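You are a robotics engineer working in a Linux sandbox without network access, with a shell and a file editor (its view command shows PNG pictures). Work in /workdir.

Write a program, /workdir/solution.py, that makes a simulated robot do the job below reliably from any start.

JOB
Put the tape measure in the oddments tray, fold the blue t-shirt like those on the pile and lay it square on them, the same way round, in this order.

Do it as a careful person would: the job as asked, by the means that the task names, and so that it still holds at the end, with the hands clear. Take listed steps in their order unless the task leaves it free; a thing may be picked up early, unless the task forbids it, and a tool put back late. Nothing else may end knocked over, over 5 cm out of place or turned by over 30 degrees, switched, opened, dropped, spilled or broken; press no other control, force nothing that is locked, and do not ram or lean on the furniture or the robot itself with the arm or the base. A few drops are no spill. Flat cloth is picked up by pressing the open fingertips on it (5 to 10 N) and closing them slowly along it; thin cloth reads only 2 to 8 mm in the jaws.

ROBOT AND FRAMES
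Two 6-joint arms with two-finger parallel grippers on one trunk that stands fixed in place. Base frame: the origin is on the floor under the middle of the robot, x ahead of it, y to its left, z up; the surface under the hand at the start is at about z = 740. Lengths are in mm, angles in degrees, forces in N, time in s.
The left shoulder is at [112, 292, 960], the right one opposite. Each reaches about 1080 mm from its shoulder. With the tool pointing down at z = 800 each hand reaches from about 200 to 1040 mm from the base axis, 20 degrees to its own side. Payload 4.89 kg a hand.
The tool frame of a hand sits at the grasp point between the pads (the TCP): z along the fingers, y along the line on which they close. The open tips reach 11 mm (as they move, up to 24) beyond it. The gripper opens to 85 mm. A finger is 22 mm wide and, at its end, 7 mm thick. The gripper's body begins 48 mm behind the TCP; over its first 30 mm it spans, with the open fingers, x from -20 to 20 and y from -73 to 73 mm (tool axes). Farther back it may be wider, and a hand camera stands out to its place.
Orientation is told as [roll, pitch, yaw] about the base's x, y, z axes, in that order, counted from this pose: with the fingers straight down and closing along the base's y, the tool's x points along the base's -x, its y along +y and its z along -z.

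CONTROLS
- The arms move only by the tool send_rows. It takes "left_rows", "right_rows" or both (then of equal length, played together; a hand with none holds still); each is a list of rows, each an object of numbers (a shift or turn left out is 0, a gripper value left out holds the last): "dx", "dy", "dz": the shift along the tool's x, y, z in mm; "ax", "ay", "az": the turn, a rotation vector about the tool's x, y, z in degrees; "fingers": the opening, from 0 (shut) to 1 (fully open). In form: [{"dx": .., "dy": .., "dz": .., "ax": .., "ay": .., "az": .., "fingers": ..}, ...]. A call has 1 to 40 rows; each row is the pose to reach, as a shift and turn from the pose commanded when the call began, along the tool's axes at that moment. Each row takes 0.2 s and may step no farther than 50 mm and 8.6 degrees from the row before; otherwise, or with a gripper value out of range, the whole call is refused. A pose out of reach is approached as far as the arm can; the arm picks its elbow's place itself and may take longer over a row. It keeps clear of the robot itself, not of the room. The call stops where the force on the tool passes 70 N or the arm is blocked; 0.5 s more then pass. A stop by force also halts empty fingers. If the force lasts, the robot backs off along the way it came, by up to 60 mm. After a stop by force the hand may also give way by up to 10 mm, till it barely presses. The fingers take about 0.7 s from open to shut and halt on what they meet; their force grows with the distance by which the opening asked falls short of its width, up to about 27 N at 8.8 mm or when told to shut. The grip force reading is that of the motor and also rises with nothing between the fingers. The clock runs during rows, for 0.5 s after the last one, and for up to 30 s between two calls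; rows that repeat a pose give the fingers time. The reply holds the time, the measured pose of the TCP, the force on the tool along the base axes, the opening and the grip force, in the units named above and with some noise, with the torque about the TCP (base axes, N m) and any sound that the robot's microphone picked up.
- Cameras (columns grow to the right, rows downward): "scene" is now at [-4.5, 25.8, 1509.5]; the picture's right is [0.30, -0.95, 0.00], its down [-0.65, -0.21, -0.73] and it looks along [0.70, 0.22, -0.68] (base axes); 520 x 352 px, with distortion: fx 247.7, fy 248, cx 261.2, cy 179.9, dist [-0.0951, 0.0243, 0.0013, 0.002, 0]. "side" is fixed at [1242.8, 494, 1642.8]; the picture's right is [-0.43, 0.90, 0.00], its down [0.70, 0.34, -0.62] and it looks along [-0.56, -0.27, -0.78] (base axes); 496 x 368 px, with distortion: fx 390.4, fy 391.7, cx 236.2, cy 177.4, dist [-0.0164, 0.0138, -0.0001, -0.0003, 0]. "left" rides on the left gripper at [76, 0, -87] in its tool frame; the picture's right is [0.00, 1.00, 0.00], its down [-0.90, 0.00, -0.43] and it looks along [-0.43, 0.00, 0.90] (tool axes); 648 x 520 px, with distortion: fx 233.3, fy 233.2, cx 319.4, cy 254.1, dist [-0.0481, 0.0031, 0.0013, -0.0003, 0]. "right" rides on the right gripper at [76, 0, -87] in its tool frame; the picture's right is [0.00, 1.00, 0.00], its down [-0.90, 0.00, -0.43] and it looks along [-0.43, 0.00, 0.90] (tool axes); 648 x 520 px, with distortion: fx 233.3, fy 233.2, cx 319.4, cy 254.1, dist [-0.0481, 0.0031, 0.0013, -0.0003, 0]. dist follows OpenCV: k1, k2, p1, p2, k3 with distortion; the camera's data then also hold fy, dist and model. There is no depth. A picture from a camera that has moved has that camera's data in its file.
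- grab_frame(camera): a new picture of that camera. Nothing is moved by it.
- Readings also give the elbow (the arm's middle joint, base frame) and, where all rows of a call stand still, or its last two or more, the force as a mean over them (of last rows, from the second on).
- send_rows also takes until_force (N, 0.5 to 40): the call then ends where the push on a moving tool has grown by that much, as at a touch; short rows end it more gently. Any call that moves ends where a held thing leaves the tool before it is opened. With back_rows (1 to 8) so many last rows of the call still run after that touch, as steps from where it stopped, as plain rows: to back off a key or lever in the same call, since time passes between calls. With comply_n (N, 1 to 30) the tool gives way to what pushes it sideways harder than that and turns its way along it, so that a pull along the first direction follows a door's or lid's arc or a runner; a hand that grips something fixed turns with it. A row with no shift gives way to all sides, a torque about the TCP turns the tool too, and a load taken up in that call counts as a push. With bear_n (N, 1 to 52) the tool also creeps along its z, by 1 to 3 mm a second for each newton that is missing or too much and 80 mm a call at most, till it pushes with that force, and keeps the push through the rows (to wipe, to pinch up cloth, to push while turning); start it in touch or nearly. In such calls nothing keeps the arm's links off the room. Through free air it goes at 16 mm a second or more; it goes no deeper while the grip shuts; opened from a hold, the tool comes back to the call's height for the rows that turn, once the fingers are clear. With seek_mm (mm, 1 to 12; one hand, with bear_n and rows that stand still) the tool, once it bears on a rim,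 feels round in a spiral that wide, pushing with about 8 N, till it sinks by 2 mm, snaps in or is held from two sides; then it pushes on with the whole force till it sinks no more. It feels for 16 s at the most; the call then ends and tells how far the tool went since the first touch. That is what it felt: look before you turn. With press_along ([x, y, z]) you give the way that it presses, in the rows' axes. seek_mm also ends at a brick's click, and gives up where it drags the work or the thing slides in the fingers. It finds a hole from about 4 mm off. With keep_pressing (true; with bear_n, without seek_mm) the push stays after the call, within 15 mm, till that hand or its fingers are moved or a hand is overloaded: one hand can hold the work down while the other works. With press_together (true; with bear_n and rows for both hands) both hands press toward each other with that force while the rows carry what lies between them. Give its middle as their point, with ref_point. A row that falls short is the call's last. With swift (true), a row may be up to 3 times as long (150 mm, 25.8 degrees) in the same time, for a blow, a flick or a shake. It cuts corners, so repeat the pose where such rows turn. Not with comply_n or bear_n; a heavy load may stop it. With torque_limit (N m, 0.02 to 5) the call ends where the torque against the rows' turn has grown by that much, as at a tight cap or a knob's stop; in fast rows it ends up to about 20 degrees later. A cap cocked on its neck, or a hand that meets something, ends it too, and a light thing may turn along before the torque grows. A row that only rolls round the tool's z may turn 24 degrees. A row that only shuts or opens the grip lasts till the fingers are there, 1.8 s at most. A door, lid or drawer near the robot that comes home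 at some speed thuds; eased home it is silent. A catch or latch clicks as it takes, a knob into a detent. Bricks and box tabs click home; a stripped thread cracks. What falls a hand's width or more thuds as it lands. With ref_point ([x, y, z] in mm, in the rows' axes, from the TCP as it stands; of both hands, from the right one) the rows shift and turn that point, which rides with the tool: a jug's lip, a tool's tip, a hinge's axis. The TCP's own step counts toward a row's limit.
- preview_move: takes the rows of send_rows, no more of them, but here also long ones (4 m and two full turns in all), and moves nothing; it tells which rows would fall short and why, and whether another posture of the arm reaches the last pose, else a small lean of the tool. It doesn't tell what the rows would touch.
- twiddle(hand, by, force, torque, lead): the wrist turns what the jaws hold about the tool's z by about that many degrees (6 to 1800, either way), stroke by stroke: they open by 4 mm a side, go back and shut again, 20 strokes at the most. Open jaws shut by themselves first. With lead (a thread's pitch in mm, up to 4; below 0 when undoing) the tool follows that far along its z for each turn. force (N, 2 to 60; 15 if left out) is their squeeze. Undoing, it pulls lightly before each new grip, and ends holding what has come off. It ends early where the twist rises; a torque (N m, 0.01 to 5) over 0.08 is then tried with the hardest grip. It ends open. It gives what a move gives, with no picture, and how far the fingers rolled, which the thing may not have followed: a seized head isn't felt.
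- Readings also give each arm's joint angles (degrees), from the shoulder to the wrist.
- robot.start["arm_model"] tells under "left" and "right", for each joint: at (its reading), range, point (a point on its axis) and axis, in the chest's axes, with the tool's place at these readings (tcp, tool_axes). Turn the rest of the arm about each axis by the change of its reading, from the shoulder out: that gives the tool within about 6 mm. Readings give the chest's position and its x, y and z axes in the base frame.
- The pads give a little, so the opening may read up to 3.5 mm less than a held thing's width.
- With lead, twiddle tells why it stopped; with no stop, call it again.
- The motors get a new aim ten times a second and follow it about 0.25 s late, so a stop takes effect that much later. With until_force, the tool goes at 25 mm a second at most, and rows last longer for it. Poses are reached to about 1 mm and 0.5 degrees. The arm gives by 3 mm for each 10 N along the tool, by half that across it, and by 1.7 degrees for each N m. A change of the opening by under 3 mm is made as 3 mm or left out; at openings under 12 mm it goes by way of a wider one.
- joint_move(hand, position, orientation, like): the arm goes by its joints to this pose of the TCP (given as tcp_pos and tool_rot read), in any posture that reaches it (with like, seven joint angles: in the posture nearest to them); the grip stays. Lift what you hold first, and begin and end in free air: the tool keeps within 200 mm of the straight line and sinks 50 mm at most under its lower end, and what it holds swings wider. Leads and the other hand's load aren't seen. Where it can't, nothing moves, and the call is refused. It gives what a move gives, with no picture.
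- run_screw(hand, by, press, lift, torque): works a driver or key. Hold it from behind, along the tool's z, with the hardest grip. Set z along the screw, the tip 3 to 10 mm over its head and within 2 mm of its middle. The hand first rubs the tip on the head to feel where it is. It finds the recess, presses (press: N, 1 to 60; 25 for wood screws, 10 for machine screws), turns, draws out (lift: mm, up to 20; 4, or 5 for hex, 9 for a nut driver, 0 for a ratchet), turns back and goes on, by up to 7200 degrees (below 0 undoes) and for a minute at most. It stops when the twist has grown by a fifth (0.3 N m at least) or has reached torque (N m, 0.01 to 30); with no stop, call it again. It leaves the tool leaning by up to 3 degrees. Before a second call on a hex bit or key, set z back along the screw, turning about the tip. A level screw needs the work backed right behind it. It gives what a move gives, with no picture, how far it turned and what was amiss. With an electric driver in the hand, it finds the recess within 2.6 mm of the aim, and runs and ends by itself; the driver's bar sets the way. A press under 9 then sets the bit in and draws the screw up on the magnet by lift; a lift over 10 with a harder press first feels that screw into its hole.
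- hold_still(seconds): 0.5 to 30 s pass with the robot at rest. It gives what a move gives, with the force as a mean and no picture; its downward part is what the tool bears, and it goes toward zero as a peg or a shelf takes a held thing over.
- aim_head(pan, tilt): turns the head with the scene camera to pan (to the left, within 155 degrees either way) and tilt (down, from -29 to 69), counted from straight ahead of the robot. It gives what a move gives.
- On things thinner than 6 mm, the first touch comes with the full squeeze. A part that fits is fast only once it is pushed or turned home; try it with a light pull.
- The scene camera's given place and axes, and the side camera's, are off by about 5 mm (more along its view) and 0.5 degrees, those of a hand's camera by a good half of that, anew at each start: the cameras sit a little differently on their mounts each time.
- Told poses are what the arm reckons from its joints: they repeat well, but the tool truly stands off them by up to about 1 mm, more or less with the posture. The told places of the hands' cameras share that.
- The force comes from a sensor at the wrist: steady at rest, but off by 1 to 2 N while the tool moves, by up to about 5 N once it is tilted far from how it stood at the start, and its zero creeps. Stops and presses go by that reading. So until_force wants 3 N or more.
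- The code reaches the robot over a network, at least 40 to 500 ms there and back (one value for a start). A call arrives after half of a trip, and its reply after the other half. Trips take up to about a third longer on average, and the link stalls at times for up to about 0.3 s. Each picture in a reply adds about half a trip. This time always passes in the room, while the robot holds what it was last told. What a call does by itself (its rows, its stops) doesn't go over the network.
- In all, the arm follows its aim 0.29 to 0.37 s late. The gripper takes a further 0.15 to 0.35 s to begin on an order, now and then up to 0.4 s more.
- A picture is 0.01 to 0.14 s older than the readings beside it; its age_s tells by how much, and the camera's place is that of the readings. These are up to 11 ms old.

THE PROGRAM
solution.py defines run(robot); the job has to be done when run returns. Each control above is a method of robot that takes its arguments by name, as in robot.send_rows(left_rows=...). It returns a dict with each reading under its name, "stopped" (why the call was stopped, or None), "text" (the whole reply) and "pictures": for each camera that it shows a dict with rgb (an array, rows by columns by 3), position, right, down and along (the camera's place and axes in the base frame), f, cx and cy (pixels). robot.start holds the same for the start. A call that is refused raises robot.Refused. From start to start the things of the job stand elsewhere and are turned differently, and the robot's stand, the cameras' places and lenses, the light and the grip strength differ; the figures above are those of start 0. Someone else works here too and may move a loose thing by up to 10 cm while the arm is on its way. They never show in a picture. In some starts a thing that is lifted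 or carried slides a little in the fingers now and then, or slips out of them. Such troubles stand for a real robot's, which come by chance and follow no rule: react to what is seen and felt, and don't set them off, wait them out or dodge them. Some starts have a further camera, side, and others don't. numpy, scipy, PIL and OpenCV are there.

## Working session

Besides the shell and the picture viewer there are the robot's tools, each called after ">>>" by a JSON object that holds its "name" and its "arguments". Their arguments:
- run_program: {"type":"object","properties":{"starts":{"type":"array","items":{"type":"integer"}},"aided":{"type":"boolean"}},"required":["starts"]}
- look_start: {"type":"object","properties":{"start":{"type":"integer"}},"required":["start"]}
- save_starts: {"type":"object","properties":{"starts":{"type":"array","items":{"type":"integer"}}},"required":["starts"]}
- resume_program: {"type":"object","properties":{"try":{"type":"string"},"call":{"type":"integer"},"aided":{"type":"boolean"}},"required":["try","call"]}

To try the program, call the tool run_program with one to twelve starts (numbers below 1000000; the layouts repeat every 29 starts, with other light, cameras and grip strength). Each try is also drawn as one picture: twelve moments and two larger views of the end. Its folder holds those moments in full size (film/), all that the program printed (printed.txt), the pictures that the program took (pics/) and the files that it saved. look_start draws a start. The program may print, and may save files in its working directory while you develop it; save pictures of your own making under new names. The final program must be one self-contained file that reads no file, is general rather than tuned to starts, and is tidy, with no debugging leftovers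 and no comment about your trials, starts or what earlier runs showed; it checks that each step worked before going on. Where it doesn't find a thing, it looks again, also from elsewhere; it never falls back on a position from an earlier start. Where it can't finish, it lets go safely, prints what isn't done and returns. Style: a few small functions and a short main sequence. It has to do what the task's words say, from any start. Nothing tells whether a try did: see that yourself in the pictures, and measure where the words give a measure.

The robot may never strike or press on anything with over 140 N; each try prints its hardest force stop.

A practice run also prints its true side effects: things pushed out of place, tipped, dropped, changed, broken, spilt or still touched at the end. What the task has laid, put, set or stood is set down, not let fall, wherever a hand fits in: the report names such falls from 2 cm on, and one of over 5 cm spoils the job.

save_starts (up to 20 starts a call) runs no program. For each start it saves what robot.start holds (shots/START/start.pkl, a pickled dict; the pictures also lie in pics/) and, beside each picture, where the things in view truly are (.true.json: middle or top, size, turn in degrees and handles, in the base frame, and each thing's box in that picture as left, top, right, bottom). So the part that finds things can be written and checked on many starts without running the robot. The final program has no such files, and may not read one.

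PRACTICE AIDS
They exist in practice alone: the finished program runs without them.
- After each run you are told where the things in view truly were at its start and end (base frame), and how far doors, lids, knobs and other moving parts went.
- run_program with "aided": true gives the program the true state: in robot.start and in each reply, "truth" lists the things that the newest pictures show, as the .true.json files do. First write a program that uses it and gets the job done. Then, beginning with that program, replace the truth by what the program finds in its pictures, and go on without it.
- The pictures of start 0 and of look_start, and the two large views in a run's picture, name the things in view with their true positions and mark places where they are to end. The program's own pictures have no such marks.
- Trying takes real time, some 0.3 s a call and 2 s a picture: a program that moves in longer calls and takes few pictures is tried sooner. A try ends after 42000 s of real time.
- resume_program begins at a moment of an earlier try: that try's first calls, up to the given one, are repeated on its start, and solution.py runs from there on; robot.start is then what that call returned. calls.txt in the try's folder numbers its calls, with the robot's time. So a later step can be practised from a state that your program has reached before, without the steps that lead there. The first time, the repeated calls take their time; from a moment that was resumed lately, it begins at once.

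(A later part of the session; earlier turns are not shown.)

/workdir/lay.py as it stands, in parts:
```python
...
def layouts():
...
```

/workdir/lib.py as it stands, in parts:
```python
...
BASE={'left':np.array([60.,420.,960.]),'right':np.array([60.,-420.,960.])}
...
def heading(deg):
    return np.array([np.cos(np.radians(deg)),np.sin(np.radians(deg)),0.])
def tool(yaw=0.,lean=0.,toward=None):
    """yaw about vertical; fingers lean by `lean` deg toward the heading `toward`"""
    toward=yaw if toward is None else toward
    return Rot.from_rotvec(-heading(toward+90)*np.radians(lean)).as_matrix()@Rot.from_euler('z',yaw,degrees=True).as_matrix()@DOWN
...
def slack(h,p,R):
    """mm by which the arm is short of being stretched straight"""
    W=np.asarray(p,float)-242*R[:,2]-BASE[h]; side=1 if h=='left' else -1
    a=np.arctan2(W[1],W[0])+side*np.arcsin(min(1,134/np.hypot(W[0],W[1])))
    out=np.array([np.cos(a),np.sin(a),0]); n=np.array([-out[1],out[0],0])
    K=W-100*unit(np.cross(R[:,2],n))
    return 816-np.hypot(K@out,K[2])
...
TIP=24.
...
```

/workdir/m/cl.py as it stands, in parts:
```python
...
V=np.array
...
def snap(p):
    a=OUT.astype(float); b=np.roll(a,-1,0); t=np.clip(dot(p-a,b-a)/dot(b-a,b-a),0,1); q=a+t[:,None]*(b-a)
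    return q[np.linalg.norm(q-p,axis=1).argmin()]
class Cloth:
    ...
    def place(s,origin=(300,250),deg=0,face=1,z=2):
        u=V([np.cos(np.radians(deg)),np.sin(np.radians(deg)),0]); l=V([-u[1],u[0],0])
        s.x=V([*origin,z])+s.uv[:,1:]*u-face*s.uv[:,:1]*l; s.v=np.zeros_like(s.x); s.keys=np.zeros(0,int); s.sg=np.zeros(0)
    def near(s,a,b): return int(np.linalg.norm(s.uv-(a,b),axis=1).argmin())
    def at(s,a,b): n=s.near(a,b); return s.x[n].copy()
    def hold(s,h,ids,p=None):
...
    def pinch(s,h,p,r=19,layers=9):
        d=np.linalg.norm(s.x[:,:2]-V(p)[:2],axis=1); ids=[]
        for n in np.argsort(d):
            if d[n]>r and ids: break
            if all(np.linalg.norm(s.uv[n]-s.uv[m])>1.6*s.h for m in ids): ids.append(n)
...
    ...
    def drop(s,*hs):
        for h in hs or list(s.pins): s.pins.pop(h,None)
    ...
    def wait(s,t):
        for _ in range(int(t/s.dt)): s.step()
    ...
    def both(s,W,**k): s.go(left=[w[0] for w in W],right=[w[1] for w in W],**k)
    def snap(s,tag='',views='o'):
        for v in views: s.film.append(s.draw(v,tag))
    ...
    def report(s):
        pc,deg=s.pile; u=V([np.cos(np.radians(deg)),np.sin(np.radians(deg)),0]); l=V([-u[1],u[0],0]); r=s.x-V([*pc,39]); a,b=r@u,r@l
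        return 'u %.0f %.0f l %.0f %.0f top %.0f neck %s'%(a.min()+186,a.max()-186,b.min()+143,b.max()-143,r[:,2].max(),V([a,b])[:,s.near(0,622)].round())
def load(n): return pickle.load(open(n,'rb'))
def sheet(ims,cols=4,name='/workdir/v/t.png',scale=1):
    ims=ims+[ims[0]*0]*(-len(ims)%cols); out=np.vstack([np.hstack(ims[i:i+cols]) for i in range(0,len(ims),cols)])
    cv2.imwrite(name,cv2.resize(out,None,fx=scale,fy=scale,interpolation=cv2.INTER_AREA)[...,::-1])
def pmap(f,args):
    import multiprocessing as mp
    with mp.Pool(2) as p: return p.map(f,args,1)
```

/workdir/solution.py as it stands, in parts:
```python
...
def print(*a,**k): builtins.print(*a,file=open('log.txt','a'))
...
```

```bash
cd /workdir; cat m/cl.py; cat m/ideal.py; cat m/t7.py; cat m/t6.py
```

```text
"""small cloth model of my own, fitted to what the pictures show (mm, s; unit vertex mass)"""
import os; os.environ['OPENBLAS_NUM_THREADS']='1'
import numpy as np, cv2, copy, pickle
from scipy.linalg.lapack import dptsv
from scipy.spatial import cKDTree
import scipy.sparse as sp
V=np.array
HALF=[(0,0),(256,0),(240,395),(283,372),(335,510),(195,590),(65,640),(35,626),(0,622)]
OUT=V(HALF+[(-a,b) for a,b in HALF[-2:0:-1]],np.float32)
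def dot(a,b): return np.einsum('ij,ij->i',a,b)
def cross(a,b): return np.stack([a[:,1]*b[:,2]-a[:,2]*b[:,1],a[:,2]*b[:,0]-a[:,0]*b[:,2],a[:,0]*b[:,1]-a[:,1]*b[:,0]],1)
def snap(p):
    a=OUT.astype(float); b=np.roll(a,-1,0); t=np.clip(dot(p-a,b-a)/dot(b-a,b-a),0,1); q=a+t[:,None]*(b-a)
    return q[np.linalg.norm(q-p,axis=1).argmin()]
class Cloth:
    def __init__(s,h=25.,c=15.,shear=5e4,stretch=4e6,mu=.7,muc=.6,drag=2.6e-3,thick=4.5):
        s.mu,s.muc,s.drag,s.thick,s.h=mu,muc,drag,thick,h; s.dt=1e-3
        nj=int(340/h)+1; cells=[(i,j) for i in range(int(650/h)+1) for j in range(-nj,nj) if cv2.pointPolygonTest(OUT,((j+.5)*h,(i+.5)*h),False)>0]
        cnt={}
        for i,j in cells:
            for k in((i,j),(i+1,j),(i,j+1),(i+1,j+1)): cnt[k]=cnt.get(k,0)+1
        keys=sorted(cnt); ix={k:n for n,k in enumerate(keys)}; s.ij=V(keys)
        uv=V([(j*h,i*h) for i,j in keys],float)
        for n,k in enumerate(keys):
            if cnt[k]<4: uv[n]+=.75*(snap(uv[n])-uv[n])
        s.uv=uv; N=s.N=len(uv); tris=[]; dg=[]; E=[set(),set()]
        for i,j in cells:
            a,b,cc,d=ix[i,j],ix[i,j+1],ix[i+1,j+1],ix[i+1,j]
            tris+=[(a,b,cc),(a,cc,d)] if (i+j)%2 else [(a,b,d),(b,cc,d)]; dg+=[(a,cc),(b,d)]
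            E[0]|={(i,j,a,b),(i+1,j,d,cc)}; E[1]|={(j,i,a,d),(j+1,i,b,cc)}
        s.T=V(tris); s.dg=V(dg); s.dl=np.linalg.norm(uv[s.dg[:,0]]-uv[s.dg[:,1]],axis=1); s.shear=shear
        s.G=[]
        for e in E:
            e=V(sorted(e)); a,b=e[:,2].copy(),e[:,3].copy(); s.G.append((a,b,np.linalg.norm(uv[a]-uv[b],axis=1),(b[:-1]==a[1:])*1.))
        s.alpha=1/stretch/s.dt**2
        inc=lambda e: sp.csr_matrix((np.r_[-np.ones(len(e)),np.ones(len(e))],(np.r_[np.arange(len(e)),np.arange(len(e))],np.r_[e[:,0],e[:,1]])),shape=(len(e),N))
        s.Dg=inc(s.dg); s.DgT=s.Dg.T.tocsr()
        rows=[]
        for (i,j),n in ix.items():
            for a,b in(((i-1,j),(i+1,j)),((i,j-1),(i,j+1))):
                if a in ix and b in ix:
                    la,lb=np.linalg.norm(uv[ix[a]]-uv[n]),np.linalg.norm(uv[ix[b]]-uv[n]); la,lb=max(la,h*.5),max(lb,h*.5)
                    rows.append({ix[a]:2*lb/(la+lb),n:-2,ix[b]:2*la/(la+lb)})
        for i,j in cells: rows.append({ix[i,j]:1,ix[i+1,j+1]:1,ix[i,j+1]:-1,ix[i+1,j]:-1})
        B=sp.lil_matrix((len(rows),N))
        for r,d in enumerate(rows):
            for k,v in d.items(): B[r,k]=v
        s.B=B.tocsr(); s.BT=(s.B.T*(9810*c**3/h**4)).tocsr()
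        s.VT=sp.csr_matrix((np.ones(s.T.size),(s.T.ravel(),np.repeat(np.arange(len(s.T)),3))),shape=(N,len(s.T)))
        s.cuv=uv[s.T].mean(1); s.pins={}; s.hand={}; s.t=0; s.k=0; s.pile=None; s.edge=600; s.keys=np.zeros(0,int); s.sg=np.zeros(0); s.film=[]; s.T0=s.T.T.copy()
        s.place()
    def place(s,origin=(300,250),deg=0,face=1,z=2):
        u=V([np.cos(np.radians(deg)),np.sin(np.radians(deg)),0]); l=V([-u[1],u[0],0])
        s.x=V([*origin,z])+s.uv[:,1:]*u-face*s.uv[:,:1]*l; s.v=np.zeros_like(s.x); s.keys=np.zeros(0,int); s.sg=np.zeros(0)
    def near(s,a,b): return int(np.linalg.norm(s.uv-(a,b),axis=1).argmin())
    def at(s,a,b): n=s.near(a,b); return s.x[n].copy()
    def hold(s,h,ids,p=None):
        ids=np.atleast_1d(ids); p=s.x[ids].mean(0) if p is None else V(p,float); s.hand[h]=p; s.pins[h]=(ids,s.x[ids]-p); s.a0=s.angle()
    def pinch(s,h,p,r=19,layers=9):
        d=np.linalg.norm(s.x[:,:2]-V(p)[:2],axis=1); ids=[]
        for n in np.argsort(d):
            if d[n]>r and ids: break
            if all(np.linalg.norm(s.uv[n]-s.uv[m])>1.6*s.h for m in ids): ids.append(n)
        ids=sorted(ids,key=lambda n:-s.x[n,2])[:layers]; s.hold(h,ids,[p[0],p[1],s.x[ids,2].min()]); return s.uv[ids].round().astype(int).tolist()
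    def angle(s): return np.arctan2(*(s.hand['left']-s.hand['right'])[1::-1]) if len(s.hand)>1 else 0
    def drop(s,*hs):
        for h in hs or list(s.pins): s.pins.pop(h,None)
    def pairs(s):
        x=s.x; a,b,c=(x[i] for i in s.T0); cen=(a+b+c)/3
        m=cKDTree(x).sparse_distance_matrix(cKDTree(cen),s.h*.8+12,output_type='ndarray'); i,t=m['i'],m['j']
        d=s.uv[i]-s.cuv[t]; k=dot(d,d)>(1.7*s.h)**2; i,t=i[k],t[k]
        n=cross(b-a,c-a); A=np.sqrt(dot(n,n))+1e-9; n/=A[:,None]; s.nv=s.VT@n; s.nv/=np.sqrt(dot(s.nv,s.nv))[:,None]+1e-9
        g1=cross(c-a,n)/A[:,None]; g2=cross(n,b-a)/A[:,None]
        r=x[i]-a[t]; d=dot(r,n[t]); w1=dot(r,g1[t]); w2=dot(r,g2[t]); w=np.stack([1-w1-w2,w1,w2],1)
        k=(w.min(1)>-.2)&(abs(d)<s.thick+9); i,t,d,w=i[k],t[k],d[k],w[k]
        key=i*4096+t; sg=np.where(d<0,-1.,1.)
        if len(s.keys) and len(key):
            j=np.searchsorted(s.keys,key).clip(0,len(s.keys)-1); old=(s.keys[j]==key)&(abs(d)<7); sg[old]=s.sg[j[old]]
        o=np.argsort(key); s.keys,s.sg=key[o],sg[o]
        k=d*sg<s.thick+4; i,t,w,sg=i[k],t[k],w[k].clip(0,1),sg[k]; M=len(i)
        if not M: s.C=None; return
        s.C=sp.csr_matrix((np.c_[np.ones(M),-w].ravel(),np.c_[i,s.T[t]].ravel(),np.arange(0,4*M+1,4)),shape=(M,s.N)); s.CT=s.C.T; s.cn=n[t]*sg[:,None]; load=abs(s.CT)@np.ones(M); s.cw=1/np.maximum(abs(s.C)@load,1.5)
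    def ground(s,p):
        d=p[:,2]-1.5; n=np.zeros_like(p); n[:,2]=1
        e=s.edge-1.5-p[:,0]
        if e.max()>-8:
            a,b=np.maximum(e+8,0),np.maximum(d+8,0); k=a>0; L=np.hypot(a[k],b[k]); d[k]=L-8; n[k,0]=-a[k]/L; n[k,2]=b[k]/L
        if s.pile is not None:
            c,deg=s.pile; u=V([np.cos(np.radians(deg)),np.sin(np.radians(deg)),0]); l=V([-u[1],u[0],0]); r=p-V([*c,0]); a,b=r@u,r@l
            q=np.maximum(np.stack([abs(a)-172+14,abs(b)-138+14,r[:,2]-39+14],1),0); L=np.sqrt(dot(q,q))+1e-9; k=L-15.5<d
            d[k]=L[k]-15.5; q=q[k]/L[k,None]; n[k]=(q[:,0]*np.sign(a[k]))[:,None]*u+(q[:,1]*np.sign(b[k]))[:,None]*l+q[:,2:]*V([0,0,1.])
        return d,n
    def step(s):
        dt=s.dt; x,v=s.x,s.v
        if s.k%6==0: s.pairs()
        s.k+=1; s.t+=dt
        d=s.Dg@x; L=np.sqrt(dot(d,d)); e=s.B@(x+.008*v); q=dot(e,e)/(2*s.h)**2; f=-(s.BT@(e*(1+q*(.7+3*q*q)).clip(0,5)[:,None]))-s.DgT@(d*(s.shear*(L-s.dl)/L*(1+(abs(L/s.dl-1)/.2)**2).clip(0,6))[:,None]); f[:,2]-=9810
        vn=dot(v,s.nv); f-=s.nv*(vn*(s.drag*abs(vn)+1.))[:,None]+.3*v
        p=x+dt*(v+dt*f); w=np.ones(s.N)
        if s.pins: a=s.angle()-s.a0; R=V([[np.cos(a),np.sin(a),0],[-np.sin(a),np.cos(a),0],[0,0,1]])
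        for h,(ids,off) in s.pins.items(): p[ids]=s.hand[h]+off@R; w[ids]=0
        if s.k%2==1: s.gd=s.ground(x)+(x.copy(),)
        for a,b,L0,link in s.G:
            d=p[b]-p[a]; L=np.sqrt(dot(d,d)); d/=L[:,None]
            lam=dptsv(w[a]+w[b]+s.alpha,-link*w[a[1:]]*dot(d[:-1],d[1:]),L-L0)[2]; d*=lam[:,None]
            p[a]+=w[a,None]*d; p[b]-=w[b,None]*d
        if s.C is not None:
            gap=s.thick-dot(s.C@x,s.cn); want=np.where(gap>0,.05*np.minimum(gap,6),gap); lam=0
            for it in range(2):
                r=s.C@(p-x); rn=dot(r,s.cn); new=np.maximum(lam+(want-rn)*s.cw,0); j=s.cn*(new-lam)[:,None]; lam=new
                if it: r-=s.cn*rn[:,None]; j-=r*np.minimum(s.cw,s.muc*lam/(np.sqrt(dot(r,r))+1e-9))[:,None]
                p+=w[:,None]*(s.CT@j)
        d,n,x0=s.gd; pen=np.maximum(-(d+dot(p-x0,n)),0)*w; r=p-x; r-=n*dot(r,n)[:,None]
        p+=n*np.minimum(pen,1)[:,None]-r*np.minimum(1,s.mu*pen/(np.sqrt(dot(r,r))+1e-9))[:,None]
        s.v=(p-x)/dt; s.x=p
    def wait(s,t):
        for _ in range(int(t/s.dt)): s.step()
    def rows(s,rows,after=.7,snaps=()):
        """hand -> points, one every 0.2 s; followed with the arm's lag"""
        P={h:V([s.hand[h]]+list(r),float) for h,r in rows.items()}; n=len(next(iter(P.values())))-1; T=np.arange(int((n*.2+after)/s.dt))*s.dt
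        ker=np.arange(700)*s.dt; ker=ker*np.exp(-ker/.06); ker/=ker.sum()
        Q={h:np.stack([np.convolve(np.interp(T,np.arange(n+1)*.2,p[:,i]-p[0,i]),ker)[:len(T)]+p[0,i] for i in range(3)],1) for h,p in P.items()}
        marks={int(f*n*200) for f in snaps}
        for k in range(len(T)):
            for h in Q: s.hand[h]=Q[h][k]
            s.step()
            if k in marks: s.snap()
    def go(s,speed=40,after=.7,snaps=(),**ways):
        tips={h:V([s.hand[h]]+list(w),float) for h,w in ways.items()}
        knots=np.r_[0,np.cumsum(np.max([np.linalg.norm(np.diff(t,axis=0),axis=1) for t in tips.values()],0)/speed+1e-6)]
        n=int(np.ceil(knots[-1]+2)); w=np.ones(n)
        if n>=4: w[[0,-1]]=1/3; w[[1,-2]]=2/3
        q=np.cumsum(w)/w.sum()*knots[-1]
        s.rows({h:np.stack([np.interp(q,knots,t[:,i]) for i in range(3)],1) for h,t in tips.items()},after,snaps)
    def both(s,W,**k): s.go(left=[w[0] for w in W],right=[w[1] for w in W],**k)
    def snap(s,tag='',views='o'):
        for v in views: s.film.append(s.draw(v,tag))
    def draw(s,view='t',tag='',S=400):
        az,el={'t':(0,90),'o':(205,35),'r':(-20,30),'s':(90,4),'f':(0,4),'u':(0,-90)}[view]; az,el=np.radians([az,el])
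        fw=V([np.cos(az)*np.cos(el),np.sin(az)*np.cos(el),-np.sin(el)]); rt=V([np.sin(az),-np.cos(az),0]); dn=np.cross(fw,rt)
        c=(s.x.max(0)+s.x.min(0))/2; k=S/max(520,1.1*np.ptp(s.x@rt),1.1*np.ptp(s.x@dn)); im=np.full((S,S,3),235,np.uint8)
        pr=lambda P:(np.stack([(P-c)@rt,(P-c)@dn],-1)*k*16+S*8).astype(np.int32)
        for X in range(600,1301,100): cv2.polylines(im,[pr(V([[max(X,s.edge),-500,0],[max(X,s.edge),900,0]]))],0,(190,190,170),1,16,4)
        for Y in range(-500,901,100): cv2.polylines(im,[pr(V([[s.edge,Y,0],[1300,Y,0]]))],0,(190,190,170),1,16,4)
        box=None
        if s.pile is not None:
            pc,deg=s.pile; u=V([np.cos(np.radians(deg)),np.sin(np.radians(deg)),0]); l=V([-u[1],u[0],0]); box=pr(V([V([*pc,39])+a*186*u+b*143*l for a,b in((1,1),(1,-1),(-1,-1),(-1,1))])); cv2.fillConvexPoly(im,box,(200,220,200),16,4)
        X=s.x[s.T]; n=cross(X[:,1]-X[:,0],X[:,2]-X[:,0]); n/=np.linalg.norm(n,axis=1)[:,None]+1e-9; P=pr(X); light=-fw+.6*rt-.6*dn; light/=np.linalg.norm(light)
        a,b=s.cuv.T; neck=np.hypot(a,(b-640)*.9)<75; prt=(abs(a)<70)&(abs(b-430)<25); slv=(abs(a)>np.interp(b,[395,590],[240,195]))&(b>360)
        zb=np.full((S,S),1e9); D=(X-c)@fw; Pf=P/16.
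        for t in range(len(X)):
            q=Pf[t]; x0,y0=np.maximum(q.min(0).astype(int),0); x1,y1=np.minimum(q.max(0).astype(int)+2,S); den=(q[1,0]-q[0,0])*(q[2,1]-q[0,1])-(q[2,0]-q[0,0])*(q[1,1]-q[0,1])
            if abs(den)<1e-3 or x1<=x0 or y1<=y0: continue
            gx,gy=np.arange(x0,x1)[None]-q[0,0],np.arange(y0,y1)[:,None]-q[0,1]
            w1=(gx*(q[2,1]-q[0,1])-gy*(q[2,0]-q[0,0]))/den; w2=(gy*(q[1,0]-q[0,0])-gx*(q[1,1]-q[0,1]))/den; z=D[t,0]+w1*(D[t,1]-D[t,0])+w2*(D[t,2]-D[t,0])
            m=(w1>=0)&(w2>=0)&(w1+w2<=1)&(z<zb[y0:y1,x0:x1]); zb[y0:y1,x0:x1][m]=z[m]
            col=((255,255,255) if prt[t] else (30,60,120) if neck[t] else (60,170,210) if slv[t] else (70,125,225)) if n[t]@fw<0 else ((150,70,30) if neck[t] else (240,190,90) if slv[t] else (235,140,80))
            im[y0:y1,x0:x1][m]=V(col)*(.35+.65*abs(n[t]@light))
        zz=np.minimum(zb,2000); im[(abs(zz-np.roll(zz,1,0))>3/k+2)|(abs(zz-np.roll(zz,1,1))>3/k+2)]//=2
        if box is not None and view in 'tu': cv2.polylines(im,[box],1,(255,0,0),1,16,4)
        for h in s.pins: cv2.circle(im,tuple(map(int,pr(s.hand[h])//16)),4,(255,0,0) if h=='left' else (0,160,0),-1)
        cv2.putText(im,f'{tag} {s.t:.1f}',(4,14),0,.45,(0,0,0),1); return im
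    def save(s,name): f=s.film; s.film=[]; pickle.dump(s,open(name,'wb')); s.film=f
    def report(s):
        pc,deg=s.pile; u=V([np.cos(np.radians(deg)),np.sin(np.radians(deg)),0]); l=V([-u[1],u[0],0]); r=s.x-V([*pc,39]); a,b=r@u,r@l
        return 'u %.0f %.0f l %.0f %.0f top %.0f neck %s'%(a.min()+186,a.max()-186,b.min()+143,b.max()-143,r[:,2].max(),V([a,b])[:,s.near(0,622)].round())
def load(n): return pickle.load(open(n,'rb'))
def sheet(ims,cols=4,name='/workdir/v/t.png',scale=1):
    ims=ims+[ims[0]*0]*(-len(ims)%cols); out=np.vstack([np.hstack(ims[i:i+cols]) for i in range(0,len(ims),cols)])
    cv2.imwrite(name,cv2.resize(out,None,fx=scale,fy=scale,interpolation=cv2.INTER_AREA)[...,::-1])
def pmap(f,args):
    import multiprocessing as mp
    with mp.Pool(2) as p: return p.map(f,args,1)
from cl import *
def bend(a,z,a0,top):
    """fold the part a>a0 over, about a line at the height top/2"""
    r=top/2-z; L=np.pi*top/4; th=np.clip((a-a0)/L,0,1)*np.pi
    return np.where(a<a0,a,np.where(a<a0+L,a0+r*np.sin(th),a0-(a-a0-L))),np.where(a<a0,z,top/2-r*np.cos(th))
def strip(c,w=143):
    """face down, flaps up; returns lateral, length, height"""
    a,b=c.uv.T.copy(); z=np.zeros(c.N)
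    k=a>0; a[k],z[k]=bend(a[k],z[k],w-12,20); z[k]-=np.clip(110-a[k],0,50)*.26*(z[k]>19)
    k=~k; q,z[k]=bend(-a[k],z[k],w-12,20); a[k]=-q
    return a,b,z
def put(c,a,b,z,origin,deg,up=1):
    u=V([np.cos(np.radians(deg)),np.sin(np.radians(deg)),0]); l=V([-u[1],u[0],0])
    z=z if up>0 else z.max()-z
    c.x=V([*origin,2.])+b[:,None]*u+up*a[:,None]*l+z[:,None]*V([0,0,1.]); c.v*=0; c.keys=np.zeros(0,int); c.wait(.8)
def half(c,L=365):
    """face down, hem leaf up; fold end at length 0"""
    a,b=c.uv.T.copy(); q,z=bend(640-b,np.zeros(c.N),L-12,24); z[z>23]-=np.clip(L-40-q[z>23],0,50)*.36
    return a,L-q,z
from ideal import *
def f(A):
    L,tilt,kw=A; c=Cloth(h=21.3,**kw); c.edge=0
    put(c,*half(c,L),(620,250),0,-1); g=640-L-14
    c.pinch('left',(620+18,101)); print(c.pinch('right',(620+g,101),r=15))
    d=g-18+4; pc=V([860,250]); xm=pc[0]-186+22+d/2
    def P(x,y,h,tilt=0): u=V([-np.cos(np.radians(tilt)),0,np.sin(np.radians(tilt))])*d/2; return V([x,y,h])+u,V([x,y,h])-u
    c.both([P(620+18+d/2,130,200,tilt/2),P(xm,201,570,tilt)],after=1.5); c.pile=(pc,0); c.snap(str((L,tilt,*kw.values())),'s')
    s=np.sin(np.radians(tilt))
    c.both([P(xm-400*s,pc[1]-49,39+468+60*s,tilt),P(xm-120*s,pc[1]+140,39+280,tilt/2),P(xm,pc[1]-130,39+20)],speed=35); c.drop(); c.wait(.6); c.snap('','t'); print(A,c.report())
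    return c.film
KW=[dict(c=cc,shear=sh) for cc,sh in((13,5e4),(18,5e4),(15,1.5e4),(20,1e5))]
if __name__=='__main__': sheet(sum(pmap(f,[(L,t,kw) for L,t in((352,0),(362,0),(362,15)) for kw in KW]),[]),8,scale=.6)
from ideal import *
def stage12(kw):
    c=Cloth(**kw); c.edge=0; cy=270; c.place((620,cy),0,1)
    c.hold('left',c.near(-228,15)); c.hold('right',c.near(228,15)); w=c.hand['left'][1]-cy+2; t0=c.uv[c.pins['left'][0][0],1]
    P=lambda x,h:(V([x,cy+w,h]),V([x,cy-w,h]))
    c.both([P(800,350),P(800,670)],speed=60); c.edge=600
    c.both([P(580,670)],after=1.2); c.both([P(580,575),P(600,560),P(895,275-t0),P(615+t0,12)],speed=42); c.drop(); c.wait(.5); c.snap(str(kw),'t')
    F=c.x[abs(c.x[:,1]-cy+180)<40,0].max(); print(kw,'F',F.round(),'hem',c.at(143,0).round())
    print(c.pinch('left',(F-15,cy-228)),c.pinch('right',(630,cy-236)))
    a,b=c.hand['left'],c.hand['right']
    c.both([(a+[0,30,60],b+[0,35,70]),(a+[0,85,85],b+[0,93,93]),(a+[0,140,60],b+[0,150,65]),(a+[0,170,20],b+[0,186,20])],speed=35); c.drop(); c.wait(.5); c.snap('','t')
    return c
def stage3(c,g=632,tilt=0):
    cy=270; F=c.x[abs(c.x[:,1]-cy+110)<30,0].max(); e=lambda x: c.x[abs(c.x[:,0]-x)<20,1].min()
    print(c.pinch('left',(F-20,e(F-30)+12)),c.pinch('right',(g,e(g)+12)))
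    a,b=c.hand['left'].copy(),c.hand['right'].copy(); d=np.linalg.norm(a-b)+4
    def P(x,y,h,th,tilt=0): u=V([np.cos(np.radians(th)),np.sin(np.radians(th)),np.tan(np.radians(tilt))]); u*=d/2/np.linalg.norm(u); return V([x,y,h])+u,V([x,y,h])-u
    m=(a+b)/2; pc=V([860,-130]); xm=pc[0]-186+22+d/2
    c.both([P(m[0],m[1]+30,200,0),P(m[0],m[1]+60,520,20)]+[P(m[0]+(xm-m[0])*f,m[1]+60+(pc[1]-49-m[1]-60)*f,560,20+160*f,tilt*f) for f in np.linspace(.1,1,10)],speed=30,after=1.2); c.pile=(pc,0); c.snap('','sf')
    c.both([P(xm,pc[1]-49,39+468,180,tilt),P(xm,pc[1]+140,39+280,180,tilt/3),P(xm,pc[1]-130,39+20,180)],speed=35); c.drop(); c.wait(.6); c.snap('','tu'); print(c.report())
def f(kw):
    c=stage12(kw); c.save('s2_%(c)d_%(shear)d.pkl'%kw); stage3(c); return c.film
KW=[dict(c=cc,shear=sh,h=21.3) for cc,sh in((13,5e4),(18,5e4),(15,1.5e4),(22,8e4))]
if __name__=='__main__': sheet(sum(pmap(f,KW),[]),6,scale=.8)
```

View /workdir/start0/pics/000_side.png

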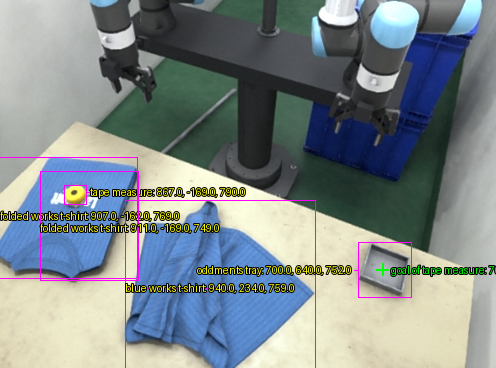

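```bash
cd /workdir; cat pics.py; cat short.py; cat fake.py; cat arms.py; cat lay.py; python3 -c "
import json
print(json.dumps(json.load(open('shots/0/pics/000_side.true.json')),indent=0)[:3500])" ; ls shots/0/pics; nproc
```

```text
import pickle,numpy as np,os,sys,cv2
from lib import *
from sheet import sheet
run=sys.argv[1]; names=sys.argv[2].split(','); cols=int(sys.argv[3]); scale=float(sys.argv[4]); ims=[]
for s in sys.argv[5:]:
    for n in names:
        top=n.startswith('^'); f=f'runs/{run}_start{s}/{n.lstrip("^")}.pkl'
        if not os.path.exists(f): im=np.zeros((10,10,3),np.uint8)
        else:
            p=pickle.load(open(f,'rb')); kw=dict(x=(550,1150),y=(-350,750),mm=1.8)
            if n.startswith('^^'): kw=dict(x=(580,1180),y=(-400,200),mm=1.25)
            im=grid(topview(p,775 if n.startswith('^^') else 748,**kw),**kw) if top else p['rgb'].copy()
            cv2.putText(im,f'{s} {n}',(40,20),0,.6,(255,255,0),2)
        ims.append(im)
sheet(ims,cols,'v/t.png',scale)
import re,sys
run=sys.argv[1]; tags=sys.argv[2].split(',')
for s in sys.argv[3:]:
    print('==',s)
    for l in open(f'runs/{run}_start{s}/log.txt'):
        w=l.split()
        if w and (w[0] in tags or tags==['all']):
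            if '{' in l: l=re.sub(r", 'corners'.*",'',l).replace('.0','').replace("'",'')
            l=re.sub(r'(\d)\.\d(?=[,\]])',r'\1',l).replace(', ',',').replace('None ','')
            print(l.rstrip()[:260])
"""kinematic stand-in for the robot, to catch slips in the code before a slow try"""
import pickle, json, glob, sys, os, numpy as np
from scipy.spatial.transform import Rotation as Rot
import arms, traceback
from lib import DOWN, slack
class Refused(Exception): pass
class Fake:
    Refused=Refused
    def __init__(s,n):
        s.start=pickle.load(open(f'/workdir/shots/{n}/start.pkl','rb'))
        s.start['truth']=[t for f in glob.glob(f'/workdir/shots/{n}/pics/*.true.json') for t in json.load(open(f))['things']]
        s.start['truth']+=[dict(name='folded works t-shirt',centre=[850,-150,760],yaw=-90)]; s.start['truth']+=[dict(name='oddments tray',centre=[700,690,750])]; s.r=dict(s.start); s.t=0; s.n=n; s.k=0
    def send_rows(s,**k):
        r=dict(s.r); n=0; tr={}
        for h in ('left','right'):
            rows=k.get(h+'_rows')
            if not rows: continue
            assert 1<=len(rows)<=40; assert n in (0,len(rows)); n=len(rows)
            p0=np.array(r[h+'_tcp_pos']); R0=Rot.from_euler('xyz',r[h+'_tool_rot'],degrees=True).as_matrix()@DOWN; p,R=p0,R0
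            for w in rows:
                q=p0+R0@[w.get(a,0) for a in('dx','dy','dz')]; Q=R0@Rot.from_rotvec([w.get(a,0) for a in('ax','ay','az')],degrees=True).as_matrix()
                m=3 if k.get('swift') else 1
                assert np.linalg.norm(q-p)<=50*m,('step',np.linalg.norm(q-p)); assert np.degrees(Rot.from_matrix(R.T@Q).magnitude())<=8.6*m
                p,R=q,Q; tr.setdefault(h,[]).append((p,R))
                if 'fingers' in w: assert 0<=w['fingers']<=1; r[h+'_finger_gap']=max(4.4,85*w['fingers'])
            r[h+'_tcp_pos']=list(map(float,p.round(1))); r[h+'_tool_rot']=list(map(float,Rot.from_matrix(R@DOWN).as_euler('xyz',degrees=True).round(1)))
        s.k+=1; now={h:(np.array(r[h+'_tcp_pos']),Rot.from_euler('xyz',r[h+'_tool_rot'],degrees=True).as_matrix()@DOWN) for h in('left','right')}
        c=min(arms.clearance(*[tr[h][i] if h in tr else now[h] for h in('left','right')]) for i in range(n)); sl=min((round(slack(h,*w)),h) for h in tr for w in tr[h]); lo=min(arms.lowest(h,*w) for h in tr for w in tr[h])
        if c[0]<35 or sl[0]<3 or lo[0]<785: print('  start',s.n,'call',s.k,'line',[f.lineno for f in traceback.extract_stack() if f.name=='run'],'clear',c,'slack',sl,'low',lo)
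        s.t+=n*.2+.7; r['t']=s.t; s.r=r; return r
    def grab_frame(s,camera):
        s.t+=.2; r=dict(s.r); name=sys._getframe(1).f_locals.get('name') or ''
        name={'tape_left':'s_right','tape_right':'s_right','i_left':'c_left'}.get(name,name); f=f'/workdir/runs/005_start{s.n if name[:2]=="s_" else 7}/{name}.pkl'
        if os.path.exists(f): p=pickle.load(open(f,'rb')); r['pictures']={camera:p}; r['truth']=p['truth']
        return r
    def aim_head(s,**k): s.t+=1; return dict(s.r)
    def hold_still(s,seconds): s.t+=seconds; return dict(s.r)
if __name__=='__main__':
    import solution; os.makedirs('/tmp/fk',exist_ok=True); os.chdir('/tmp/fk')
    for n in sys.argv[1:]: f=Fake(int(n)); solution.run(f); print(n,'t',round(f.t))
"""offline capsule model of both arms"""
import numpy as np
from lib import BASE, unit, tool, TIP, slack, heading
def capsules(h,p,R,gap=30):
    side=1 if h=='left' else -1; B=BASE[h]; z=R[:,2]; p=np.asarray(p,float)
    W=p-242*z; d=W-B
    a=np.arctan2(d[1],d[0])+side*np.arcsin(min(1,134/np.hypot(d[0],d[1])))
    out=np.array([np.cos(a),np.sin(a),0]); n=np.array([-out[1],out[0],0]); inn=-side*n
    w=unit(np.cross(z,n)); K=W-100*w; K0=K-127*inn
    r,hz=(K-B)@out,(K-B)[2]; D=min(np.hypot(r,hz),816.9)
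    el=np.arctan2(hz,r)+np.arccos((425**2+D*D-392**2)/(2*425*D))
    E=B+425*(np.cos(el)*out+[0,0,np.sin(el)])
    y=R[:,1]; cam=p+76*R[:,0]-87*z
    return dict(upper=(B+138*inn,E+138*inn,55),elbow=(E+145*inn,E-10*inn,58),fore=(E+7*inn,K0,42),w1=(K0-20*inn,K,42),w2=(K-25*w,W,42),w3=(W-25*z,p-150*z,42),body=(p-150*z,p-85*z,42),
        link=(p-62*z-48*y,p-62*z+48*y,22),f1=(p-45*z+(gap/2+8)*y,p+14*z+(gap/2+4)*y,12),f2=(p-45*z-(gap/2+8)*y,p+14*z-(gap/2+4)*y,12),cam=(cam,cam-30*z,22))
T=np.linspace(0,1,14)[:,None]
def pts(c):
    P=np.concatenate([a+(b-a)*T for a,b,r in c.values()]); r=np.repeat([v[2] for v in c.values()],len(T)); return P,r,np.repeat(list(c),len(T))
def clearance(l,r):
    P,a,na=pts(capsules('left',*l)); Q,b,nb=pts(capsules('right',*r))
    D=np.linalg.norm(P[:,None]-Q[None],axis=2)-a[:,None]-b[None]; i,j=np.unravel_index(D.argmin(),D.shape)
    return round(D.min()),str(na[i]),str(nb[j])
def lowest(h,p,R):
    c=capsules(h,p,R); return min((round(min(a[2],b[2])-r),k) for k,(a,b,r) in c.items() if k[0]!='f' or k=='fore')
def at(tip,R): return np.array(tip,float)-TIP*R[:,2],R
if __name__=='__main__':
    from scipy.spatial.transform import Rotation as Rot
    from lib import DOWN
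    E=lambda *e: Rot.from_euler('xyz',e,degrees=True).as_matrix()@DOWN
    print(clearance(([626.6,225.7,930.4],E(-1.6,-4.2,.9)),([653.5,128,1041.3],E(.3,-17.9,-.3))))
    print(clearance(([644,236,888],E(.3,-1.4,-13)),([653.5,128,1041.3],E(.3,-17.9,-.3))))
    print(capsules('left',[537.8,469.2,999.5],tool())['elbow'])
    print('B simultaneous: left H_r, right S_r')
    for ll,lr in ((0,30),(20,30),(25,35)): print(ll,lr,clearance(at([625,125,745],tool(0,ll,-70)),at([940,110,745],tool(0,lr,30))),slack('right',*at([940,110,745],tool(0,lr,30))))
    print('A simultaneous: left S_r, right H_r')
    for ll,lr in ((10,0),(20,20),(25,25)): print(ll,lr,clearance(at([945,110,745],tool(0,ll,-20)),at([625,125,745],tool(0,lr,90))),slack('left',*at([945,110,745],tool(0,ll,-20))))
    print('B strip: left far, right near')
    for y in (280,380):
      for ll,lr in ((0,25),(15,30)): print(y,ll,lr,clearance(at([905,y,750],tool(-90,ll,-40)),at([655,y,750],tool(-90,lr,55))),slack('right',*at([655,y,750],tool(-90,lr,55))))
import json,glob,numpy as np
def layouts():
    out={}
    for s in range(29):
        T=[t for f in glob.glob(f'/workdir/shots/{s}/pics/*.true.json') for t in json.load(open(f))['things']]
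        if not any(t['name'].startswith('folded') for t in T) or not any(t['name'].startswith('blue') for t in T): print('no truth',s); continue
        p=max((t for t in T if t['name'].startswith('folded')),key=lambda t:t['centre'][2]); tr=[t for t in T if t['name']=='oddments tray' and 'centre' in t]
        out[s]=dict(pc=np.array(p['centre'][:2]+[779.]),py=p['yaw']+90,tray=tr[0]['centre'][:2] if tr else None,edge=650 if s in(9,10,16,20,27) else 600,shirt=next(t for t in T if t['name'].startswith('blue')))
    return out
{
"time_s": 0.0,
"things": [
{
"name": "tape measure",
"centre": [
867.0,
-169.0,
790.0
],
"size": [
54.0,
54.0,
22.0
],
"yaw": -124.0,
"tilt": 0,
"foot_top_z": [
779.0,
801.0
],
"box": [
64,
185,
86,
204
]
},
{
"name": "oddments tray",
"top": [
700.0,
640.0,
744.0
],
"size": [
88.0,
88.0
],
"yaw": -90.0
},
{
"name": "blue works t-shirt",
"centre": [
940.0,
234.0,
759.0
],
"corners": [
[
1083.0,
390.0,
744.0
],
[
830.0,
503.0,
742.0
],
[
713.0,
151.0,
762.0
],
[
952.0,
81.0,
741.0
]
],
"top_z": 804.0,
"own_corners": [
[
830.0,
503.0,
742.0
],
[
837.0,
32.0,
742.0
],
[
1053.0,
230.0,
775.0
],
[
1056.0,
219.0,
769.0
]
],
"lies_open": 0.34,
"neck": [
709.0,
161.0,
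757.0
],
"box": [
125,
200,
315,
373
]
},
{
"name": "oddments tray",
"centre": [
700.0,
640.0,
752.0
],
"size": [
100.0,
100.0,
25.0
],
"yaw": -90.0,
"tilt": 0,
"foot_top_z": [
740.0,
765.0
],
"box": [
358,
242,
411,
297
]
},
{
"name": "folded works t-shirt",
"centre": [
907.0,
-162.0,
769.0
],
"size": [
286.0,
372.0,
20.0
],
"yaw": -72.0,
"tilt": 0,
"foot_top_z": [
760.0,
779.0
],
"box": [
-5,
157,
137,
278
]
},
{
"name": "folded works t-shirt",
"centre": [
911.0,
-169.0,
749.0
],
"size": [
286.0,
372.0,
20.0
],
"yaw": -75.0,
"tilt": 0,
"foot_top_z": [
736.0,
762.0
],
"box": [
40,
171,
138,
280
]
}
]
}
000_left.json
000_left.png
000_left.true.json
000_right.json
000_right.png
000_right.true.json
000_scene.json
000_scene.png
000_scene.true.json
000_side.json
000_side.png
000_side.true.json
2
```

```bash
cd /workdir; cat > tmp1.py <<'E'
import pickle,numpy as np,glob
from lib import *
from scipy import ndimage as ndi
exec(open('eye.py').read())
import lay
L=lay.layouts()
def need(h,tip,most=88):
    b=np.degrees(np.arctan2(*(tip-BASE[h])[1::-1]))
    for l in range(0,most,2):
        R=tool(b,l)
        if slack(h,tip-TIP*R[:,2],R)>=8: return l
    return -round(-max(slack(h,tip-TIP*tool(b,l)[:,2],tool(b,l)) for l in range(0,90,4)))+1000
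for s,d in L.items():
    pc,py=d['pc'],d['py']; U,Lf=heading(py),heading(py+90)
    P=lambda u,l,h: pc+u*U+l*Lf+[0,0,h]
    print(s,pc[:2],round(py),d['edge'],d['tray'],'left edge y',round(P(-186,143,0)[1]),round(P(186,143,0)[1]),'nearx',round(P(-186,143,0)[0]),'| PM',[(need('left',P(-164,l,h)),need('right',P(85,l,h))) for l,h in((49,468),(-140,280),(130,20))],'| P',[(need('left',P(-164,-l,h)),need('right',P(85,-l,h))) for l,h in((49,468),(-140,280),(130,20))])
E
python3 tmp1.py; python3 short.py 006 pinch 0 1 2 4 5 7 11 14 18 | cut -c1-220
```

```text
no truth 1
no truth 4
no truth 6
no truth 8
no truth 9
no truth 10
no truth 11
no truth 14
no truth 16
no truth 18
no truth 20
no truth 21
no truth 24
no truth 27
no truth 28
0 [ 907. -162.] 18 600 [700.0, 640.0] left edge y -83 31 nearx 686 | PM [(32, 46), (50, 30), (0, 16)] | P [(48, 46), (0, 28), (36, 16)]
2 [874. -82.] 4 600 [700.0, 740.0] left edge y 48 74 nearx 678 | PM [(16, 48), (18, 20), (0, 22)] | P [(26, 42), (0, 36), (4, 6)]
3 [ 829. -115.] -1 600 None left edge y 31 25 nearx 646 | PM [(12, 38), (14, 8), (0, 12)] | P [(22, 30), (0, 26), (0, 0)]
5 [ 818. -153.] 0 600 [700.0, 690.0] left edge y -10 -10 nearx 632 | PM [(16, 32), (18, 4), (0, 6)] | P [(26, 28), (0, 20), (2, 0)]
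7 [ 847. -194.] 2 600 [700.0, 640.0] left edge y -58 -45 nearx 656 | PM [(24, 36), (30, 10), (0, 6)] | P [(36, 32), (0, 22), (16, 0)]
12 [ 837. -115.] 2 600 [700.0, 740.0] left edge y 21 34 nearx 646 | PM [(14, 38), (18, 10), (0, 12)] | P [(24, 32), (0, 26), (2, 0)]
13 [ 858. -152.] -2 600 None left edge y -3 -16 nearx 677 | PM [(20, 40), (22, 12), (0, 14)] | P [(30, 34), (0, 28), (6, 0)]
15 [ 846. -106.] 0 600 None left edge y 37 37 nearx 660 | PM [(14, 40), (16, 12), (0, 16)] | P [(24, 34), (0, 30), (0, 0)]
17 [ 897. -142.] 4 600 [750.0, 690.0] left edge y -12 14 nearx 701 | PM [(24, 48), (30, 22), (0, 22)] | P [(36, 42), (0, 34), (16, 8)]
19 [830. -63.] -3 600 [700.0, 740.0] left edge y 90 70 nearx 652 | PM [(8, 42), (6, 8), (0, 18)] | P [(16, 34), (0, 32), (0, 0)]
22 [ 902. -177.] 12 600 None left edge y -76 2 nearx 690 | PM [(30, 46), (46, 26), (0, 16)] | P [(46, 44), (0, 30), (32, 12)]
23 [ 801. -105.] 0 600 None left edge y 38 38 nearx 615 | PM [(8, 34), (10, 4), (0, 6)] | P [(18, 28), (0, 22), (0, 0)]
25 [815. -95.] 1 600 None left edge y 45 51 nearx 627 | PM [(10, 36), (10, 6), (0, 10)] | P [(20, 30), (0, 24), (0, 0)]
26 [ 826. -123.] -7 600 None left edge y 42 -4 nearx 659 | PM [(12, 36), (10, 4), (0, 12)] | P [(20, 28), (0, 26), (0, 0)]
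== 0
pinch t=39.6 l [829,468,766] [0,0,-20] F[0,-0,6] gap 6.3 g8.7 | r [843,63,766] [0,-2,30] F[-0,1,6] gap 3.1 g3.5
pinch t=68.4 l [625,114,767] [0,-10,-0] F[-0,-0,5] gap 1.7 g27.1 | r [849,74,771] [0,-3,15] F[-0,1,6] gap 6.1 g5.3
pinch t=93.9 l [816,466,884] [-0,-10,-0] F[-0,0,0] gap 0.0 g22.0 | r [688,419,890] [0,-52,19] F[-1,1,-1] gap 0.0 g21.9
== 1
pinch t=40.8 l [780,518,767] [-0,-0,-17] F[-0,-0,6] gap 4.8 g6.9 | r [811,116,766] [0,-2,30] F[-0,-0,6] gap 2.8 g32.8
pinch t=69.0 l [616,126,768] [-0,-10,-0] F[-1,0,6] gap 3.6 g3.7 | r [837,111,769] [-0,-7,14] F[-0,-0,5] gap 2.0 g32.9
pinch t=96.2 l [857,563,939] [0,-12,-3] F[-0,-0,0] gap 0.0 g26.5 | r [673,408,941] [3,-49,8] F[-0,-0,0] gap 0.0 g26.2
== 2
pinch t=39.6 l [796,610,766] [-0,-0,-16] F[-1,-0,6] gap 6.4 g7.5 | r [834,205,768] [-0,-20,32] F[-0,-0,7] gap 2.0 g30.2
pinch t=64.3 l [626,159,767] [0,-10,0] F[0,-0,6] gap 2.4 g29.6 | r [890,108,766] [0,-18,14] F[-1,-0,5] gap 2.0 g29.7
pinch t=99.6 l [851,403,768] [-0,-9,-90] F[-2,-0,6] gap 5.2 g4.3 | r [660,397,767] [-0,-26,75] F[1,-0,7] gap 3.2 g4.1
== 4
pinch t=40.5 l [744,584,766] [0,-0,-19] F[-0,0,6] gap 5.9 g6.5 | r [763,175,767] [0,-2,28] F[-1,1,5] gap 2.3 g27.8
pinch t=69.7 l [626,133,766] [-0,-10,0] F[-0,-0,6] gap 2.0 g27.5 | r [897,100,767] [0,-18,14] F[-2,1,5] gap 2.0 g27.9
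pinch t=108.0 l [826,406,768] [-0,-10,0] F[-0,0,5] gap 5.3 g4.6 | r [667,404,772] [8,-29,17] F[-0,1,6] gap 2.3 g28.1
== 5
pinch t=48.1 l [746,545,766] [-0,-0,-20] F[-1,-0,6] gap 4.8 g4.3 | r [762,141,766] [0,-0,27] F[0,1,5] gap 4.8 g5.7
pinch t=77.8 l [628,105,767] [-0,-10,0] F[0,1,6] gap 1.6 g41.2 | r [833,128,769] [0,-8,15] F[-0,0,5] gap 2.0 g41.8
pinch t=103.7 l [799,561,963] [-0,-13,-4] F[-0,0,0] gap 0.0 g33.8 | r [706,348,971] [1,-46,-1] F[1,0,0] gap 0.0 g33.4
== 7
pinch t=40.8 l [852,514,767] [0,0,-39] F[-1,-0,5] gap 4.8 g5.0 | r [750,112,766] [0,-0,9] F[0,0,6] gap 5.1 g4.0
pinch t=72.0 l [629,133,767] [0,-10,0] F[0,0,6] gap 3.2 g4.3 | r [836,145,771] [0,-12,15] F[-0,0,6] gap 3.2 g20.5
pinch t=98.2 l [904,504,859] [0,-9,-90] F[0,-0,0] gap 42.8 g0.1 | r [631,480,865] [-27,-37,89] F[0,0,-0] gap 42.8 g0.1
== 11
pinch t=38.1 l [861,554,766] [-0,-0,-44] F[-1,-0,5] gap 4.0 g29.6 | r [742,163,766] [0,-0,7] F[1,-0,6] gap 4.3 g4.4
pinch t=66.5 l [630,106,767] [0,-10,-0] F[-2,0,7] gap 4.3 g9.4 | r [820,132,770] [0,-7,14] F[0,-0,6] gap 4.0 g5.1
pinch t=88.4 l [770,657,1010] [-0,-15,-7] F[-1,-0,0] gap 0.0 g23.0 | r [732,331,1028] [13,-64,-16] F[-0,-0,3] gap 0.0 g24.5
== 14
pinch t=40.5 l [852,590,766] [0,-0,-35] F[-0,0,5] gap 4.8 g4.5 | r [798,179,767] [0,-9,15] F[0,1,6] gap 2.9 g9.5
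pinch t=68.7 l [647,216,767] [0,-10,0] F[-0,0,6] gap 3.8 g4.3 | r [848,223,769] [0,-31,14] F[-0,1,6] gap 6.4 g7.3
pinch t=87.2 l [744,418,994] [4,-12,-52] F[-0,0,0] gap 0.0 g16.2 | r [762,309,977] [48,-42,-63] F[1,0,-1] gap 0.0 g15.4
== 18
pinch t=45.2 l [747,455,766] [0,-0,-20] F[-0,-0,6] gap 4.8 g4.4 | r [761,44,766] [0,-0,31] F[-1,-0,6] gap 1.5 g43.5
pinch t=76.8 l [625,147,767] [0,-10,0] F[-1,1,6] gap 2.0 g10.0 | r [854,112,770] [0,-10,14] F[-1,0,6] gap 2.0 g43.5
pinch t=107.0 l [906,473,812] [-0,-10,-89] F[0,0,0] gap 0.0 g35.4 | r [637,459,834] [-10,-35,80] F[-0,3,0] gap 0.0 g36.0
```

```bash
cd /workdir; cat > m/t8.py <<'E'
from ideal import *
def stage1(kw,pile,cy,edge=600,xd=135,hd=575):
    c=Cloth(**kw); c.edge=0; c.place((620,cy),0,1)
    c.hold('left',c.near(-228,15)); c.hold('right',c.near(228,15)); w=c.hand['left'][1]-cy+2; t0=c.uv[c.pins['left'][0][0],1]
    P=lambda x,h:(V([x,cy+w,h]),V([x,cy-w,h]))
    c.both([P(800,350),P(800,690)],speed=60); c.edge=edge; c.pile=pile
    c.both([P(edge-30,690),P(edge-30,600)],after=.9); c.snap('hang','s')
    c.both([P(edge+xd,hd)],speed=35); c.snap('drag','s'); print('collar',(c.at(65,640)-[edge,cy,0]).round(),(c.at(-65,640)-[edge,cy,0]).round())
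    c.both([P(edge+360,270)],speed=42); col=(c.at(65,640)+c.at(-65,640))/2
    c.both([P(col[0]+2*358-640+t0,12)],speed=42); c.drop(); c.wait(.5); c.snap(str(list(kw.values())),'t')
    return c
def stage2(c,cy):
    F=c.x[abs(c.x[:,1]-cy-180)<40,0].max(); hem=c.at(-256,0); e=c.x[abs(c.x[:,0]-F+15)<15,1].max(); print('F',F.round(),'hem',hem.round(),'collar',c.at(-65,640).round(),'side',e.round())
    print(c.pinch('left',(F-15,e-14)),c.pinch('right',(hem[0]+8,hem[1]-22)))
    a,b=c.hand['left'],c.hand['right']; ra,rb=a[1]-cy-137,b[1]-cy-137
    c.both([[p+[0,-r*(1-np.cos(t)),r*.85*np.sin(t)+16*t/np.pi] for p,r in((a,ra),(b,rb))] for t in np.linspace(.5,np.pi,6)],speed=35); c.drop(); c.wait(.5); c.snap('','t')
def stage3(c,cy,pile):
    pc,py=V([*pile[0],39.]),pile[1]; F=c.x[abs(c.x[:,1]-cy-110)<30,0].max(); e=lambda x: c.x[abs(c.x[:,0]-x)<20,1].max(); g=c.at(-143,0)[0]+16
    print(c.pinch('left',(F-20,e(F-30)-12)),c.pinch('right',(g,e(g)-12)))
    a,b=c.hand['left'].copy(),c.hand['right'].copy(); d=np.linalg.norm(a-b)+4
    H=lambda t:V([np.cos(np.radians(t)),np.sin(np.radians(t)),0])
    def P(m,th): return m+d/2*H(th),m-d/2*H(th)
    def O(l,h): return pc+(-186+22+d/2)*H(py)+l*H(py+90)+[0,0,h]
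    m=(a+b)/2; m0=m+[-40,-120,560]
    c.both([P(m+[0,-40,200],0),P(m0,10)]+[P(m0+(O(49,520)-m0)*f,10+(170+py)*f) for f in np.linspace(.1,1,10)],speed=30,after=1.2); c.snap('','f')
    c.both([P(O(*q),180+py) for q in((49,468),(-140,280),(130,20))],speed=35); c.drop(); c.wait(.6); c.snap('','t'); print(c.report())
def f(A):
    kw,pile,cy=A; c=stage1(kw,pile,cy); stage2(c,cy); stage3(c,cy,pile); return c.film
KW=[dict(c=cc,shear=sh,h=21.3) for cc,sh in((13,5e4),(18,5e4),(15,1.5e4),(20,1e5))]
if __name__=='__main__': sheet(sum(pmap(f,[(kw,p,140) for kw,p in zip(KW,[((830,-63),-3),((847,-194),2),((815,-95),1),((907,-162),18)])]),[]),6,scale=.8)
E
cd m; time python3 t8.py
```

```text
collar [ -8. -64. -31.] [ -8.  64. -31.]
F 936.0 hem [664. 383.  28.] collar [589. 205. -29.] side 384.0
[[-234, 256], [-242, 298]] [[-234, 0], [-256, 555], [-213, 532]]
[[-149, 298], [-149, 256], [-106, 256], [-106, 298]] [[-149, 532], [-128, 21], [-106, 532]]
u -20 -11 l 47 57 top 36 neck [163.  59.]
collar [ 23. -64.   2.] [23. 64.  2.]
F 976.0 hem [690. 378.  19.] collar [632. 205.   2.] side 380.0
[[-242, 277], [-241, 320]] [[-234, 0], [-214, 578]]
[[-170, 320], [-170, 277], [-128, 277], [-128, 320]] [[-170, 575], [-149, 21], [-128, 575]]
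u -18 -24 l 35 60 top 36 neck [142.  37.]
collar [ -5. -63. -31.] [ -6.  65. -30.]
F 920.0 hem [642. 362.   2.] collar [592. 203. -38.] side 370.0
[[-234, 256], [-242, 298]] [[-234, 0], [-239, 562], [-192, 554]]
[[-170, 298], [-149, 256], [-128, 298]] [[-315, 525]]
u -125 -115 l -31 19 top 55 neck [ -66. -174.]
collar [ -7. -64. -35.] [ -6.  65. -35.]
F 940.0 hem [663. 366.   8.] collar [591. 206. -34.] side 373.0
[[-234, 256], [-242, 298]] [[-234, 0], [-213, 554]]
[[-149, 298], [-149, 256]] [[-273, 548], [-170, 532], [-170, 21], [-128, 532]]
u 7 -29 l 12 111 top 40 neck [119.  10.]
real	2m17.311s
user	4m24.282s
sys	0m0.487s
```

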